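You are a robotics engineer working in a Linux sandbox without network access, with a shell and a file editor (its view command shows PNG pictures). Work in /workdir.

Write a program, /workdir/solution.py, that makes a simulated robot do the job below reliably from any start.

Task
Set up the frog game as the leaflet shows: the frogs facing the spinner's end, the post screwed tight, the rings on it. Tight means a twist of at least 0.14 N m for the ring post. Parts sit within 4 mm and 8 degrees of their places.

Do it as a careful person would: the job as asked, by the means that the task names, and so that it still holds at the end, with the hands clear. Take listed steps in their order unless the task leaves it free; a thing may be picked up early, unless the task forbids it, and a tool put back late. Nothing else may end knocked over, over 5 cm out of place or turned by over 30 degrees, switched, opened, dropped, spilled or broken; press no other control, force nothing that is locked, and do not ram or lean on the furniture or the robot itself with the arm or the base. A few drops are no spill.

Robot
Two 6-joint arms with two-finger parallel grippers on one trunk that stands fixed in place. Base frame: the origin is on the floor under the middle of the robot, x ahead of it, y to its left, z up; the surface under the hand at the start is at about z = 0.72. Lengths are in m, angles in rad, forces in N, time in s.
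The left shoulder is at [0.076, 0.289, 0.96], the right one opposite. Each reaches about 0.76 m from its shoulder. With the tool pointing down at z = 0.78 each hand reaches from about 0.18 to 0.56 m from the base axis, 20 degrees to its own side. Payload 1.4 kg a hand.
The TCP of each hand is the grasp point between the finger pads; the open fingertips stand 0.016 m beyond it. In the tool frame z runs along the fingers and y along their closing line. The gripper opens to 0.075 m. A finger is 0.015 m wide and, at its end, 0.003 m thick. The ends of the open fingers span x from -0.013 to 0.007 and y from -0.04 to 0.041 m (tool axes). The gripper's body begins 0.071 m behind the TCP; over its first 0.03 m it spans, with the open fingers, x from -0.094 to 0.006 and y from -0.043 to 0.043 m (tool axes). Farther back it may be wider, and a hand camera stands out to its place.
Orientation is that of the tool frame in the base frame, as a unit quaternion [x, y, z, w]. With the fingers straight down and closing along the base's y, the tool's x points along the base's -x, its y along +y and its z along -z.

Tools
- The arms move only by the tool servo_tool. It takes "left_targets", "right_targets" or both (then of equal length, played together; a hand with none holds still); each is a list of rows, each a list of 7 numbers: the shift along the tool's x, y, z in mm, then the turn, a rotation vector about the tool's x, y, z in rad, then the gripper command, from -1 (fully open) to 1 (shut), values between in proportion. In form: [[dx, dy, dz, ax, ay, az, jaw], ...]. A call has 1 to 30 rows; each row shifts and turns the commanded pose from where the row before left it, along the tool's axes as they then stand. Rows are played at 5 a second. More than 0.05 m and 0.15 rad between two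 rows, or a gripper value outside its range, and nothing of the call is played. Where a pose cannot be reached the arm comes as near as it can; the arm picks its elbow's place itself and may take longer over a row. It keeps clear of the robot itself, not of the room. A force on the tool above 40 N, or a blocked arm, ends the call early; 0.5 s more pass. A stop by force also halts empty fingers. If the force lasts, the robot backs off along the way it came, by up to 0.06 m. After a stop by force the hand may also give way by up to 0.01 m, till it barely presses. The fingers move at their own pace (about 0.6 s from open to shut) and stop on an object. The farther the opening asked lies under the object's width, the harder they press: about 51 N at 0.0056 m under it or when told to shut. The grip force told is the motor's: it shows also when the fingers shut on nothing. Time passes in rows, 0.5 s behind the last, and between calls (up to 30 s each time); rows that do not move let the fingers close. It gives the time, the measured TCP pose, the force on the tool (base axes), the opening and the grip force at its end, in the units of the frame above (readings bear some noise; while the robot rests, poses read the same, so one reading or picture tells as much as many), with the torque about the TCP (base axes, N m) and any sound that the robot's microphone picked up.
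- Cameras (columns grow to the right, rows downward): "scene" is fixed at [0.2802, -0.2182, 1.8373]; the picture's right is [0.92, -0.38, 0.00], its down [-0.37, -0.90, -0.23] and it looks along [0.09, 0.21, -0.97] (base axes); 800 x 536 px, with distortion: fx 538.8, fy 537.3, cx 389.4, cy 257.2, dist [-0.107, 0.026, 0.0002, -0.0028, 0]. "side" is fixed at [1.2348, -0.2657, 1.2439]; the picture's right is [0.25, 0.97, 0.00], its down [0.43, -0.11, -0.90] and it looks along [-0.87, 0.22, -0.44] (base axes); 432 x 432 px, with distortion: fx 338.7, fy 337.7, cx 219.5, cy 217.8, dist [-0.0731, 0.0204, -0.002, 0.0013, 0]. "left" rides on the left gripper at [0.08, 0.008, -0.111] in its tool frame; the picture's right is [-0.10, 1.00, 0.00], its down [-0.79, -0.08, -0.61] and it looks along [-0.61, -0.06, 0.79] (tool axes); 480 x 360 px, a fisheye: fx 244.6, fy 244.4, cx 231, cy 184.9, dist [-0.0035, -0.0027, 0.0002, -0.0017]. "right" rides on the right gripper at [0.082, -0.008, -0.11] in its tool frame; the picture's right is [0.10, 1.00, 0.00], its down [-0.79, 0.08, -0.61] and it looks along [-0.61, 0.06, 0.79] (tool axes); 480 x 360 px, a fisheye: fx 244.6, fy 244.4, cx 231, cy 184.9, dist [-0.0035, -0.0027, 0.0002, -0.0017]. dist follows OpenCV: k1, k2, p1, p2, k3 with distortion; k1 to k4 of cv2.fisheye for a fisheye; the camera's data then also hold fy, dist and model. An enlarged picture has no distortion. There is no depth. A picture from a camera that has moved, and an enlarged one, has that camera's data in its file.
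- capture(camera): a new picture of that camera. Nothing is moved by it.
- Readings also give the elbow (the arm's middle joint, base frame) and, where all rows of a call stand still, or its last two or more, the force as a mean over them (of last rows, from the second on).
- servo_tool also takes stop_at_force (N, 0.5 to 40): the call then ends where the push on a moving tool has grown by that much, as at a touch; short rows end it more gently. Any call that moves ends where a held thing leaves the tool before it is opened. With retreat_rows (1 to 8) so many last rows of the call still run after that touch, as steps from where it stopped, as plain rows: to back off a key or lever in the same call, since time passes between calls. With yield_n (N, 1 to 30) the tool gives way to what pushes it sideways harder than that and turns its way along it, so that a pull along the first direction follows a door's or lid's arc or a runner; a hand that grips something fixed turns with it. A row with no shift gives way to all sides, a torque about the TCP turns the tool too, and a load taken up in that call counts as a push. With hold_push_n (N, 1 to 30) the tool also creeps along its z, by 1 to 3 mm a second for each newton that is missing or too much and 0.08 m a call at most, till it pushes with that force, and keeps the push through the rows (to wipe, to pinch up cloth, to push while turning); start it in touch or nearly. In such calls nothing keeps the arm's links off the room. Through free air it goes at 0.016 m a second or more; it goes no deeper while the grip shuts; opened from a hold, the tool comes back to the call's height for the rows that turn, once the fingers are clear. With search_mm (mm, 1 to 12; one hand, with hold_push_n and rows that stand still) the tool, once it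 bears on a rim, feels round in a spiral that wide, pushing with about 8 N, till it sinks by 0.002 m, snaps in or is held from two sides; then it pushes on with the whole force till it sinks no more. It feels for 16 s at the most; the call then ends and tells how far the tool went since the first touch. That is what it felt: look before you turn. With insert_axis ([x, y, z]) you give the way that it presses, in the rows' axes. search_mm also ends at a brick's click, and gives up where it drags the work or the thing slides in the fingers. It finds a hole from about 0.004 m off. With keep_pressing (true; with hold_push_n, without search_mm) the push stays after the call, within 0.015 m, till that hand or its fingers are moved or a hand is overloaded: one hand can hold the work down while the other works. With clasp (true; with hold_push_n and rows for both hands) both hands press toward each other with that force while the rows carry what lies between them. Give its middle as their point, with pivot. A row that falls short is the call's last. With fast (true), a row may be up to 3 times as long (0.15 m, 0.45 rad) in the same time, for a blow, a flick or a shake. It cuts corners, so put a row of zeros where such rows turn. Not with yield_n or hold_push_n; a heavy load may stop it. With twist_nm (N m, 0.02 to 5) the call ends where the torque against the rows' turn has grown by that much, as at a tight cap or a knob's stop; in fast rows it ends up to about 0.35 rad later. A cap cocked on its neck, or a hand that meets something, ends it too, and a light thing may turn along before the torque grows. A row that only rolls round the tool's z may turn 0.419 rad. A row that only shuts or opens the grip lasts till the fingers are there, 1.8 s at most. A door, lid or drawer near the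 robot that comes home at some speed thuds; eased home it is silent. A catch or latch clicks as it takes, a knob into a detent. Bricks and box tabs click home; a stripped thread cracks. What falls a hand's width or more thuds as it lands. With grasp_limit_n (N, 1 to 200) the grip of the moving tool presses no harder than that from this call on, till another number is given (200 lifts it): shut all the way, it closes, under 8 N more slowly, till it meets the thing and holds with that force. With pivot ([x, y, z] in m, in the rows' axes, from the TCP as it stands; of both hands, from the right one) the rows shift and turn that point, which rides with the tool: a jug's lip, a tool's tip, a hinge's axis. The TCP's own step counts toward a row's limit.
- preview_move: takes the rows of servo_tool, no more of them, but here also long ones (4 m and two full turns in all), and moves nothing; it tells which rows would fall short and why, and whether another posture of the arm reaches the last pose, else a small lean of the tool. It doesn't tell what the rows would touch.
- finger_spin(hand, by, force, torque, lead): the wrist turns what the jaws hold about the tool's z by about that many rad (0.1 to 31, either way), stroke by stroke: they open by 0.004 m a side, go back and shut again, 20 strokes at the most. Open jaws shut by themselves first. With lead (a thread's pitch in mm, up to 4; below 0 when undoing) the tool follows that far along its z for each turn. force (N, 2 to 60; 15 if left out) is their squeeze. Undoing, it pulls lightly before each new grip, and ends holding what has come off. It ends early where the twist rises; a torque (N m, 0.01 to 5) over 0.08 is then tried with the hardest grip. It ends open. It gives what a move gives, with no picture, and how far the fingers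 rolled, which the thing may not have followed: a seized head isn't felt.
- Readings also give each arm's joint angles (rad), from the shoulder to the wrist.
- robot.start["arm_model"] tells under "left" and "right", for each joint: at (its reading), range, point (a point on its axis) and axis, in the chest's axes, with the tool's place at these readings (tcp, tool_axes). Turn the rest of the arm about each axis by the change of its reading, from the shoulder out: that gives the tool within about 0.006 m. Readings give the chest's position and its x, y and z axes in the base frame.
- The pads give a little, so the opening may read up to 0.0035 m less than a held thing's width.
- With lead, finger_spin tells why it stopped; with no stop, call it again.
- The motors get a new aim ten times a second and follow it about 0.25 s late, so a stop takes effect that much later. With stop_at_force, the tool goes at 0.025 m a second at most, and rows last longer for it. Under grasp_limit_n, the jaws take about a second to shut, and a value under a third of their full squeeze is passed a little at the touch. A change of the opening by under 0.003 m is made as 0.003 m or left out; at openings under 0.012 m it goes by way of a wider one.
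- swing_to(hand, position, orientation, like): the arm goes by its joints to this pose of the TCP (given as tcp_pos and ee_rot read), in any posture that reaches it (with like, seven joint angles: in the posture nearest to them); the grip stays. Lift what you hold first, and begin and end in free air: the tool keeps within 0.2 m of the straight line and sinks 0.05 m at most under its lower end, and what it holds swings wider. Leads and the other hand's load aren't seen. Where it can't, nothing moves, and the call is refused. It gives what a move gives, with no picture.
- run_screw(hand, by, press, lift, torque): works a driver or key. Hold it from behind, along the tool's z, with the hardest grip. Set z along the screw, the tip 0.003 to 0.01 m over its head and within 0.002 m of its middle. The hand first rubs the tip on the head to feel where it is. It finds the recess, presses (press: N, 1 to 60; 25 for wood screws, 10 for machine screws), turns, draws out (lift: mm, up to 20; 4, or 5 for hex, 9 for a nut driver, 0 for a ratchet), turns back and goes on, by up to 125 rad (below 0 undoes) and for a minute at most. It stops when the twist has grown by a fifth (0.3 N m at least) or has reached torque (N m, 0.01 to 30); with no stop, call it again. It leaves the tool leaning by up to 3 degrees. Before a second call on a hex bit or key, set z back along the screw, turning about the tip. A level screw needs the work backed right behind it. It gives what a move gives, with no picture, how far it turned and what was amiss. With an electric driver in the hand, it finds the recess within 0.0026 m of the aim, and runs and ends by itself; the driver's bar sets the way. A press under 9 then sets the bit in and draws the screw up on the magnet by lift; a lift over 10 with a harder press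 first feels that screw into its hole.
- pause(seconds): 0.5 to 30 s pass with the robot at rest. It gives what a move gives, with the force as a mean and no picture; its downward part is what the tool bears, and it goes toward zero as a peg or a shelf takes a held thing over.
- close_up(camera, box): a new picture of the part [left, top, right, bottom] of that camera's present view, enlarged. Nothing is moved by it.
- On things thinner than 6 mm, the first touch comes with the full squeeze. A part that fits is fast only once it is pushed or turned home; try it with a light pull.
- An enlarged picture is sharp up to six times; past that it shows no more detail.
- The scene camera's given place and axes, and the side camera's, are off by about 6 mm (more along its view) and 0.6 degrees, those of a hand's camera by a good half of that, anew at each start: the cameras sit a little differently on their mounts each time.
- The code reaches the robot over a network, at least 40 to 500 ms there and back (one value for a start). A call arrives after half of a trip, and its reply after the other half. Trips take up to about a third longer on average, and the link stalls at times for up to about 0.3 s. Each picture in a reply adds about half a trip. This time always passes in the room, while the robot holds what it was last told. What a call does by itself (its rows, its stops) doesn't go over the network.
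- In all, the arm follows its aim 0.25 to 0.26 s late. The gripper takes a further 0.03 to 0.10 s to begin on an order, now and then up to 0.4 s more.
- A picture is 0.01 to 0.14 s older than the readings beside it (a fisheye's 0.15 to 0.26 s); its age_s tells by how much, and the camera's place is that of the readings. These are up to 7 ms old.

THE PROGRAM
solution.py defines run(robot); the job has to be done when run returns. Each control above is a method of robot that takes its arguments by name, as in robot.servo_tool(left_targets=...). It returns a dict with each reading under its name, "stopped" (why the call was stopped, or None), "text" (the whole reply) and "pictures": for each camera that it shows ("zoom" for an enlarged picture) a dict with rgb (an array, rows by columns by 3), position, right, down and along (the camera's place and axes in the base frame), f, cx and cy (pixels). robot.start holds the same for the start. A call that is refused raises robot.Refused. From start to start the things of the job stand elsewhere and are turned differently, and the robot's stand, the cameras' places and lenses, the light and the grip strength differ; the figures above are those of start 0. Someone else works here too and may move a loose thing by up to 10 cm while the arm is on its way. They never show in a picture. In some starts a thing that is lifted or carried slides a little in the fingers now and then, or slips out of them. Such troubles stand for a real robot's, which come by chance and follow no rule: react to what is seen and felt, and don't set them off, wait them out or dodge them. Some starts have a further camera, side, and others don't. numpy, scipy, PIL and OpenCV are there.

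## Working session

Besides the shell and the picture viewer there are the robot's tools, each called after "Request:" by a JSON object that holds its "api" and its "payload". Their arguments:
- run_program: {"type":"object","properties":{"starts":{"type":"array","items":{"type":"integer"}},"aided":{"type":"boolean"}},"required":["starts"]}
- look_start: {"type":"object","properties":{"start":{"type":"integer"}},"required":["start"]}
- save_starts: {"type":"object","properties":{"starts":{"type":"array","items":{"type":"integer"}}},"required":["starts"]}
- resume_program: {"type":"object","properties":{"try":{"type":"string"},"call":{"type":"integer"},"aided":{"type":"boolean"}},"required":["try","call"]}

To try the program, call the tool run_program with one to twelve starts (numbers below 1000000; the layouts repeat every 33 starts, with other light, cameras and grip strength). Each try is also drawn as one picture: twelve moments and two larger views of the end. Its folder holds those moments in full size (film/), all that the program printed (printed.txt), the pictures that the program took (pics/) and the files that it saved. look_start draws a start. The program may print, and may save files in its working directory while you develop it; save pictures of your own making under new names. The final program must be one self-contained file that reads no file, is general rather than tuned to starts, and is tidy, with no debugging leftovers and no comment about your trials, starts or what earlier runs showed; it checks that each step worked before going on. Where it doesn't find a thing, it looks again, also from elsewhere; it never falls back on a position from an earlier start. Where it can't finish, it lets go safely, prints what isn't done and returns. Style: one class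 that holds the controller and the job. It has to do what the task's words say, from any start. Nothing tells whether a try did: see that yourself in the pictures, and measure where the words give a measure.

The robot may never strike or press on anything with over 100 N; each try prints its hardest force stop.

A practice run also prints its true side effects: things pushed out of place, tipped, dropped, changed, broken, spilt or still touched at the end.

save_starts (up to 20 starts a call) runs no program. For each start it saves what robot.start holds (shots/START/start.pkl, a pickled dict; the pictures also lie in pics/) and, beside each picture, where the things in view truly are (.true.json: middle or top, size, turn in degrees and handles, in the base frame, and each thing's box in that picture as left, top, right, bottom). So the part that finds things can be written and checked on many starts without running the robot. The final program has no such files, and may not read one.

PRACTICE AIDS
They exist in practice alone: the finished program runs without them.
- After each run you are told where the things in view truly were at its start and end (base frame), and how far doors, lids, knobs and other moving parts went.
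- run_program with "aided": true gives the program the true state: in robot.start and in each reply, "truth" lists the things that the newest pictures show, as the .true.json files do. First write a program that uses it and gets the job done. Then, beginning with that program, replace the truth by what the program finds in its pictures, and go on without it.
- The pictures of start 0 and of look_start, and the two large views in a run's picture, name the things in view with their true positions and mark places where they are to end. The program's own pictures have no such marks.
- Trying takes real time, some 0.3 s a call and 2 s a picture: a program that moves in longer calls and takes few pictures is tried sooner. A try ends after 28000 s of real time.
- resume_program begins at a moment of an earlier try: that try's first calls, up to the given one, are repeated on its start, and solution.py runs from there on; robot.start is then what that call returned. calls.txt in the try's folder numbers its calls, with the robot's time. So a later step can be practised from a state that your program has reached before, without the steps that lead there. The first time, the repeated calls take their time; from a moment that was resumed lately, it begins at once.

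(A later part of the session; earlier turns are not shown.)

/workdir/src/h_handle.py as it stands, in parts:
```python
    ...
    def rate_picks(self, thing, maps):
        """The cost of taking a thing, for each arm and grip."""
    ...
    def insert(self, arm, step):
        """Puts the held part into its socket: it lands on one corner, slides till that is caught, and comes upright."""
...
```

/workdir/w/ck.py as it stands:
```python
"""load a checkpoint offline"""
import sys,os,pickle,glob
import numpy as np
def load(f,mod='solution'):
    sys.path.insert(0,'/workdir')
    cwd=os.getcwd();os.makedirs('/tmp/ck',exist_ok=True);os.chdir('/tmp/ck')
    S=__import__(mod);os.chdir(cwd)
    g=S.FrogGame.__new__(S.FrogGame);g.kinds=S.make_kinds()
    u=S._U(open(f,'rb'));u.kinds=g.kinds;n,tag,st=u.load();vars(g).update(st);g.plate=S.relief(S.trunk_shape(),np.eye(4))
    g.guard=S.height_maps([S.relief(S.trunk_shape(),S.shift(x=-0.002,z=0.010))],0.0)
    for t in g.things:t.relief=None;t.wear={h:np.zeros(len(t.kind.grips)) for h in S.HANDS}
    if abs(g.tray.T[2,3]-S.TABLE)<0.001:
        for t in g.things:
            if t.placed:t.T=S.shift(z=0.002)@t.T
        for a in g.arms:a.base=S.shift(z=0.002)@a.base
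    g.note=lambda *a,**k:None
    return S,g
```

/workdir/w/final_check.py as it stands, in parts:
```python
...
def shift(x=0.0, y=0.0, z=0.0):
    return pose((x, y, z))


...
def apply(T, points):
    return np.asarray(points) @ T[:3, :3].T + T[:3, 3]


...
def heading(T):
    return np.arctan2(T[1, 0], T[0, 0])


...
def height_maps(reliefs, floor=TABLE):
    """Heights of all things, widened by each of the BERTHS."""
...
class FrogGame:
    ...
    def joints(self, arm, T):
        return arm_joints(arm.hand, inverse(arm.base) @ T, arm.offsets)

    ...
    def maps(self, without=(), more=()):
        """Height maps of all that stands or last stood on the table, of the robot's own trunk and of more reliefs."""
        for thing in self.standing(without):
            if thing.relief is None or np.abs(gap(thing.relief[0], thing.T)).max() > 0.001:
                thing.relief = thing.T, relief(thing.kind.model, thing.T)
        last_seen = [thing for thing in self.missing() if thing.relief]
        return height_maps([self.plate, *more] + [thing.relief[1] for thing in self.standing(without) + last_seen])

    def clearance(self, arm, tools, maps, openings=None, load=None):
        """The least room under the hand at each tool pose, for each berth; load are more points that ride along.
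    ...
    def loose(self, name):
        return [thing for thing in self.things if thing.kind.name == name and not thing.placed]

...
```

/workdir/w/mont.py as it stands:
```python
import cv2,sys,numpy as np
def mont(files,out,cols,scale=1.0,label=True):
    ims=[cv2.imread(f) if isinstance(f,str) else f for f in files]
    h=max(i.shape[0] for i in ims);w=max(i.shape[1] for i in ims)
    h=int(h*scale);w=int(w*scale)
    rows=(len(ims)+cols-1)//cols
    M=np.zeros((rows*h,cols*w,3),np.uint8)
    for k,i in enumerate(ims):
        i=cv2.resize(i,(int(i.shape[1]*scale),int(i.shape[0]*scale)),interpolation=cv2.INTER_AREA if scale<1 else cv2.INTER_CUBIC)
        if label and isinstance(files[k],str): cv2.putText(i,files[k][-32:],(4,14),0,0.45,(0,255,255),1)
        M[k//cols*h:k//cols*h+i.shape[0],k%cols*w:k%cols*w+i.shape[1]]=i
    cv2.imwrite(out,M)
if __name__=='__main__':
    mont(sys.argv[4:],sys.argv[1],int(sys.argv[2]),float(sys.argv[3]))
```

```bash
cd /workdir; cat > w/an28.py <<'EOF'
import sys,glob,time;sys.path.insert(0,'/workdir/w')
from ck import *
def show(g,S,th,without=()):
    k=th.kind;maps=g.maps([th,*without]);tools=th.T@k.grips
    print(k.name,S.apply(th.T,k.middle).round(3),'z axis',th.T[:3,2].round(2),'x axis',th.T[:3,0].round(2),'picks',np.isfinite(g.rate_picks(th,maps)).sum(1))
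    for arm in g.arms[1:]:
        q,r0=g.joints(arm,tools);r1=g.joints(arm,S.shift(z=S.HOVER)@tools)[1];r=np.minimum(r0,r1)
        cl=g.clearance(arm,tools,maps,k.openings)[0];bare=g.clearance(arm,tools,S.height_maps([]),k.openings)[0]
        for i in np.argsort(-np.minimum(r-0.04,bare*10)-10*(tools[:,2,2]>-0.1))[:6]:
            print('  ',arm.hand,i,'cost',k.costs[i].round(1),'tilt',np.degrees(np.arccos(-tools[i,2,2])).round(),'z',tools[i,:3,2].round(2),'room',r0[i].round(3),r1[i].round(3),'clear',(cl[i]*1e3).round(),'bare',(bare[i]*1e3).round(),q[i].round(2))
S,g=load(glob.glob('/workdir/runs/066_start28/ck_*_6_*.pkl')[0])
for t in g.things:print(t.kind.name,t.T[:3,3].round(3),round(S.heading(t.T)/S.DEG))
show(g,S,g.loose('post')[0]);show(g,S,g.loose('spinner')[0])
B=[t for t in g.things if t.kind.name in S.BOARDS]
print('without boards');show(g,S,g.loose('post')[0],B);show(g,S,g.loose('spinner')[0],B)
S,g=load(glob.glob('/workdir/runs/066_start32/ck_*_18_*.pkl')[0]);show(g,S,g.loose('ring')[0])
EOF
python3 w/an28.py; ls runs/066_start28/v00{08,09,10,11,13}.jpg; python3 w/mont.py w/m.png 2 1 runs/066_start28/v0010.jpg runs/066_start28/v0013.jpg
```

```text
tray [0.49 0.03 0.72] -96
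deck [0.55 0.33 0.75] -93
stand [0.55 0.33 0.75] -93
rack [ 0.54 -0.26  0.72] -4
divider [ 0.49 -0.01  0.73] -6
divider [0.5  0.06 0.73] -6
side board [ 0.54 -0.26  0.73] -4
side board [ 0.53 -0.3   0.73] -4
back board [ 0.53 -0.34  0.73] -4
leg rack [0.38 0.27 0.72] -98
leg [ 0.4  -0.07  0.73] -96
leg [0.42 0.14 0.73] -96
leg [ 0.57 -0.09  0.73] -96
leg [0.59 0.12 0.73] -96
post [ 0.73 -0.21  0.73] -160
large frog [ 0.35 -0.19  0.72] 91
small frog [ 0.32 -0.1   0.72] 88
small frog [ 0.4  -0.36  0.72] -11
spinner [ 0.77 -0.34  0.73] 137
ring [ 0.55 -0.4   0.72] -5
ring [ 0.49 -0.39  0.72] 0
ring [ 0.66 -0.39  0.72] -5
ring [ 0.36 -0.27  0.72] 2
post [ 0.76 -0.2   0.73] z axis [ 0.93  0.34 -0.13] x axis [-0.12 -0.04 -0.99] picks [0 0]
   right 40 cost 0.0 tilt 84.0 z [ 0.49  0.86 -0.1 ] room -0.259 -0.116 clear -79.0 bare -40.0 [-0.06  1.95  0.24 -0.38  1.1   1.68]
   right 66 cost 0.0 tilt 84.0 z [ 0.93 -0.35 -0.1 ] room 0.124 0.194 clear -40.0 bare -40.0 [ 0.22  1.74  0.75 -0.78 -0.57 -1.55]
   right 65 cost 0.0 tilt 84.0 z [ 0.93 -0.35 -0.1 ] room -0.397 -0.247 clear -47.0 bare -47.0 [ 0.34  1.96  0.24 -0.48 -0.69  1.57]
   right 132 cost 0.0 tilt 94.0 z [0.52 0.85 0.06] room -0.211 -0.081 clear -86.0 bare -55.0 [-0.07  2.04  0.24 -0.84  1.09  1.16]
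   right 1506 cost 0.0 tilt 94.0 z [ 0.95 -0.32  0.06] room 0.165 0.236 clear -62.0 bare -55.0 [ 0.21  1.77  0.85 -1.11 -0.53 -1.24]
   right 228 cost 5.0 tilt 94.0 z [0.52 0.85 0.06] room -0.203 -0.081 clear -58.0 bare -56.0 [-0.07  2.04  0.24 -0.84  1.09  1.16]
spinner [ 0.77 -0.34  0.73] z axis [0. 0. 1.] x axis [-0.74  0.68  0.  ] picks [0 0]
   right 9 cost 0.0 tilt 90.0 z [ 0.68  0.74 -0.  ] room -0.479 -0.348 clear -103.0 bare -103.0 [-0.29  1.92  0.24 -0.57  1.12  0.  ]
   right 63 cost 0.0 tilt 90.0 z [0.68 0.74 0.  ] room -1.086 -1.086 clear -103.0 bare -100.0 [-0.29  2.06  0.24 -0.71  1.12  3.14]
   right 10 cost 0.0 tilt 100.0 z [0.67 0.73 0.17] room -0.791 -0.622 clear -123.0 bare -123.0 [-0.3   2.01  0.24 -1.05  1.1  -0.35]
   right 62 cost 0.0 tilt 100.0 z [0.67 0.73 0.17] room -1.351 -1.137 clear -130.0 bare -130.0 [-0.28  2.13  0.24 -1.16  1.08  2.81]
   right 11 cost 0.0 tilt 110.0 z [0.64 0.69 0.34] room -1.202 -1.007 clear -140.0 bare -140.0 [-0.3   2.08  0.24 -1.43  1.02 -0.62]
   right 12 cost 0.0 tilt 120.0 z [0.59 0.64 0.5 ] room -1.607 -1.395 clear -152.0 bare -152.0 [-0.29  2.12  0.24 -1.69  0.89 -0.79]
without boards
post [ 0.76 -0.2   0.73] z axis [ 0.93  0.34 -0.13] x axis [-0.12 -0.04 -0.99] picks [0 0]
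   right 40 cost 0.0 tilt 84.0 z [ 0.49  0.86 -0.1 ] room -0.259 -0.116 clear -40.0 bare -40.0 [-0.06  1.95  0.24 -0.38  1.1   1.68]
   right 66 cost 0.0 tilt 84.0 z [ 0.93 -0.35 -0.1 ] room 0.124 0.194 clear -40.0 bare -40.0 [ 0.22  1.74  0.75 -0.78 -0.57 -1.55]
   right 65 cost 0.0 tilt 84.0 z [ 0.93 -0.35 -0.1 ] room -0.397 -0.247 clear -47.0 bare -47.0 [ 0.34  1.96  0.24 -0.48 -0.69  1.57]
   right 132 cost 0.0 tilt 94.0 z [0.52 0.85 0.06] room -0.211 -0.081 clear -58.0 bare -55.0 [-0.07  2.04  0.24 -0.84  1.09  1.16]
   right 1506 cost 0.0 tilt 94.0 z [ 0.95 -0.32  0.06] room 0.165 0.236 clear -62.0 bare -55.0 [ 0.21  1.77  0.85 -1.11 -0.53 -1.24]
   right 228 cost 5.0 tilt 94.0 z [0.52 0.85 0.06] room -0.203 -0.081 clear -58.0 bare -56.0 [-0.07  2.04  0.24 -0.84  1.09  1.16]
spinner [ 0.77 -0.34  0.73] z axis [0. 0. 1.] x axis [-0.74  0.68  0.  ] picks [0 0]
   right 9 cost 0.0 tilt 90.0 z [ 0.68  0.74 -0.  ] room -0.479 -0.348 clear -103.0 bare -103.0 [-0.29  1.92  0.24 -0.57  1.12  0.  ]
   right 63 cost 0.0 tilt 90.0 z [0.68 0.74 0.  ] room -1.086 -1.086 clear -103.0 bare -100.0 [-0.29  2.06  0.24 -0.71  1.12  3.14]
   right 10 cost 0.0 tilt 100.0 z [0.67 0.73 0.17] room -0.791 -0.622 clear -123.0 bare -123.0 [-0.3   2.01  0.24 -1.05  1.1  -0.35]
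   right 62 cost 0.0 tilt 100.0 z [0.67 0.73 0.17] room -1.351 -1.137 clear -130.0 bare -130.0 [-0.28  2.13  0.24 -1.16  1.08  2.81]
   right 11 cost 0.0 tilt 110.0 z [0.64 0.69 0.34] room -1.202 -1.007 clear -140.0 bare -140.0 [-0.3   2.08  0.24 -1.43  1.02 -0.62]
   right 12 cost 0.0 tilt 120.0 z [0.59 0.64 0.5 ] room -1.607 -1.395 clear -152.0 bare -152.0 [-0.29  2.12  0.24 -1.69  0.89 -0.79]
ring [ 0.75 -0.1   0.72] z axis [0. 0. 1.] x axis [ 0.99 -0.12  0.  ] picks [0 0]
   right 203 cost 0.0 tilt 50.0 z [ 0.71  0.3  -0.64] room -0.082 -0.082 clear -25.0 bare 1.0 [0.29 1.65 0.24 0.38 0.1  0.12]
   right 179 cost 0.0 tilt 50.0 z [ 0.76  0.11 -0.64] room -0.082 -0.082 clear -25.0 bare 1.0 [ 0.33  1.64  0.24  0.39 -0.13 -0.08]
   right 227 cost 0.0 tilt 50.0 z [ 0.6   0.47 -0.64] room -0.171 -0.159 clear 1.0 bare 1.0 [0.24 1.64 0.24 0.42 0.33 0.33]
   right 202 cost 0.0 tilt 47.0 z [ 0.67  0.29 -0.68] room -0.178 -0.171 clear -17.0 bare 1.0 [0.29 1.63 0.24 0.45 0.1  0.12]
   right 178 cost 0.0 tilt 47.0 z [ 0.72  0.1  -0.68] room -0.195 -0.187 clear -17.0 bare 1.0 [ 0.33  1.63  0.24  0.45 -0.12 -0.09]
   right 155 cost 0.0 tilt 50.0 z [ 0.76 -0.09 -0.64] room -0.222 -0.211 clear -25.0 bare 1.0 [ 0.38  1.64  0.24  0.45 -0.36 -0.29]
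runs/066_start28/v0008.jpg
runs/066_start28/v0009.jpg
runs/066_start28/v0010.jpg
runs/066_start28/v0011.jpg
runs/066_start28/v0013.jpg
```

View /workdir/runs/066_start28/film.png

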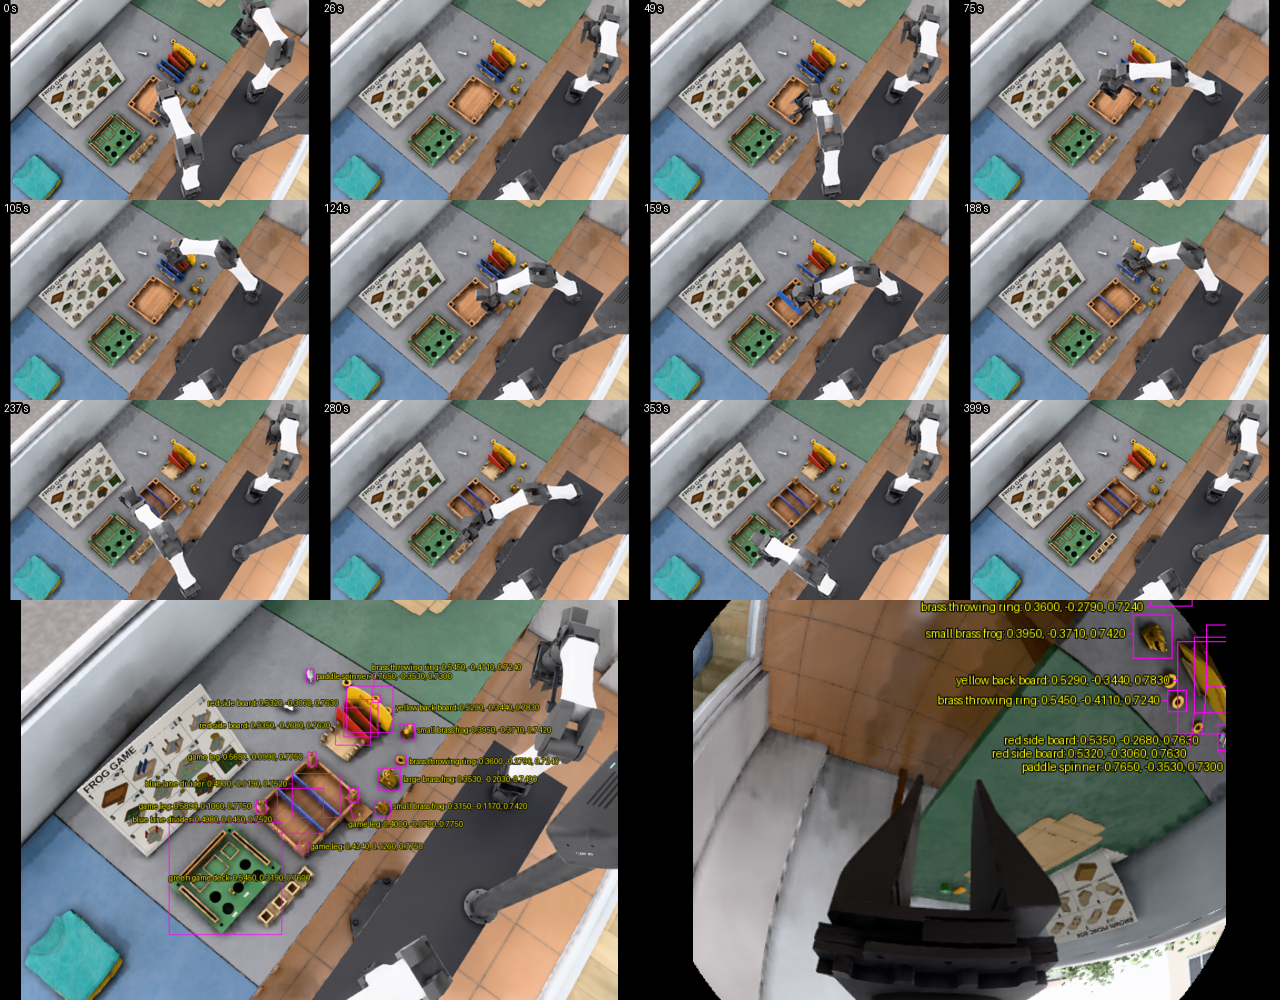

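```bash
cd /workdir && wc -l src/* && cat build.py && cat w/an28.py w/an30.py
```

```text
   266 src/a_geom.py
   166 src/b_parts.py
   280 src/c_vision.py
   101 src/d_arm.py
   252 src/e_kinds.py
   239 src/f_control.py
   338 src/g_look.py
   645 src/h_handle.py
   194 src/i_job.py
  2481 total
import sys,glob,ast
src=''.join(open(f).read() for f in sorted(glob.glob('/workdir/src/*.py')))
def is_dev(node):
    if isinstance(node,ast.FunctionDef):return node.name=='tell'
    if isinstance(node,ast.Expr) and isinstance(node.value,ast.Call):return ast.unparse(node.value.func) in('self.note','tell')
    if isinstance(node,ast.If):return not node.orelse and all(map(is_dev,node.body))
    return False
def strip(src):
    lines=src.split('\n');drop=set()
    for node in ast.walk(ast.parse(src)):
        if is_dev(node):
            drop|=set(range(node.lineno-1,node.end_lineno))
    out=[];
    for k,l in enumerate(lines):
        if k in drop:continue
        if not l.strip() and out and not out[-1].strip() and k+1<len(lines) and any(j in drop for j in(k-1,k+1)):continue
        out.append(l)
    return '\n'.join(out)
out='/workdir/solution.py'
if len(sys.argv)>1 and sys.argv[1]=='check':
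    src=strip(src);out='/workdir/w/final_check.py'
elif len(sys.argv)>1:
    src+='\n\n'+open('/workdir/dev/hooks.py').read()+'\n\n'+open(f'/workdir/dev/{sys.argv[1]}.py').read()
else:
    src=strip(src)
open(out,'w').write(src)
compile(src,'s','exec');print(src.count('\n'),'lines')
import sys,glob,time;sys.path.insert(0,'/workdir/w')
from ck import *
def show(g,S,th,without=()):
    k=th.kind;maps=g.maps([th,*without]);tools=th.T@k.grips
    print(k.name,S.apply(th.T,k.middle).round(3),'z axis',th.T[:3,2].round(2),'x axis',th.T[:3,0].round(2),'picks',np.isfinite(g.rate_picks(th,maps)).sum(1))
    for arm in g.arms[1:]:
        q,r0=g.joints(arm,tools);r1=g.joints(arm,S.shift(z=S.HOVER)@tools)[1];r=np.minimum(r0,r1)
        cl=g.clearance(arm,tools,maps,k.openings)[0];bare=g.clearance(arm,tools,S.height_maps([]),k.openings)[0]
        for i in np.argsort(-np.minimum(r-0.04,bare*10)-10*(tools[:,2,2]>-0.1))[:6]:
            print('  ',arm.hand,i,'cost',k.costs[i].round(1),'tilt',np.degrees(np.arccos(-tools[i,2,2])).round(),'z',tools[i,:3,2].round(2),'room',r0[i].round(3),r1[i].round(3),'clear',(cl[i]*1e3).round(),'bare',(bare[i]*1e3).round(),q[i].round(2))
S,g=load(glob.glob('/workdir/runs/066_start28/ck_*_6_*.pkl')[0])
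for t in g.things:print(t.kind.name,t.T[:3,3].round(3),round(S.heading(t.T)/S.DEG))
show(g,S,g.loose('post')[0]);show(g,S,g.loose('spinner')[0])
B=[t for t in g.things if t.kind.name in S.BOARDS]
print('without boards');show(g,S,g.loose('post')[0],B);show(g,S,g.loose('spinner')[0],B)
S,g=load(glob.glob('/workdir/runs/066_start32/ck_*_18_*.pkl')[0]);show(g,S,g.loose('ring')[0])
import sys,glob,time;sys.path.insert(0,'/workdir/w')
from ck import *
S,g=load(glob.glob('/workdir/runs/066_start30/ck_*_12_*.pkl')[0])
from solution import *
step=g.make_step(*STEPS[12]);th=g.loose('back board')[0];k=th.kind;maps=g.maps([th])
print('home',g.home[:3,3],heading(g.home)/DEG,'tray',g.tray.T[:3,3],heading(g.tray.T)/DEG,'deck',g.deck.T[:3,3])
puts=g.rate_step(step,maps);print(np.isfinite(puts).sum((1,2)),np.isfinite(g.rate_picks(th,maps)).sum(1))
goals=step.base.T@step.place@k.symmetry
for arm in g.arms:
    tools=(goals[:,None]@k.grips).reshape(-1,4,4)
    q,r0=g.joints(arm,tools);r1=g.joints(arm,shift(z=step.lift)@tools)[1];r=np.minimum(r0,r1)
    cl=g.clearance(arm,tools,maps,np.full(len(tools),0.016))[0]
    for i in np.argsort(-r)[:12]:
        G=k.grips[i%len(k.grips)]
        print(arm.hand,i%len(k.grips),'pad',(apply(G,PAD*MM)*1e3).round(),'z',tools[i,:3,2].round(2),'x',tools[i,:3,0].round(2),'room',r0[i].round(3),r1[i].round(3),'clear',(cl[i]*1e3).round(),q[i].round(2))
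```

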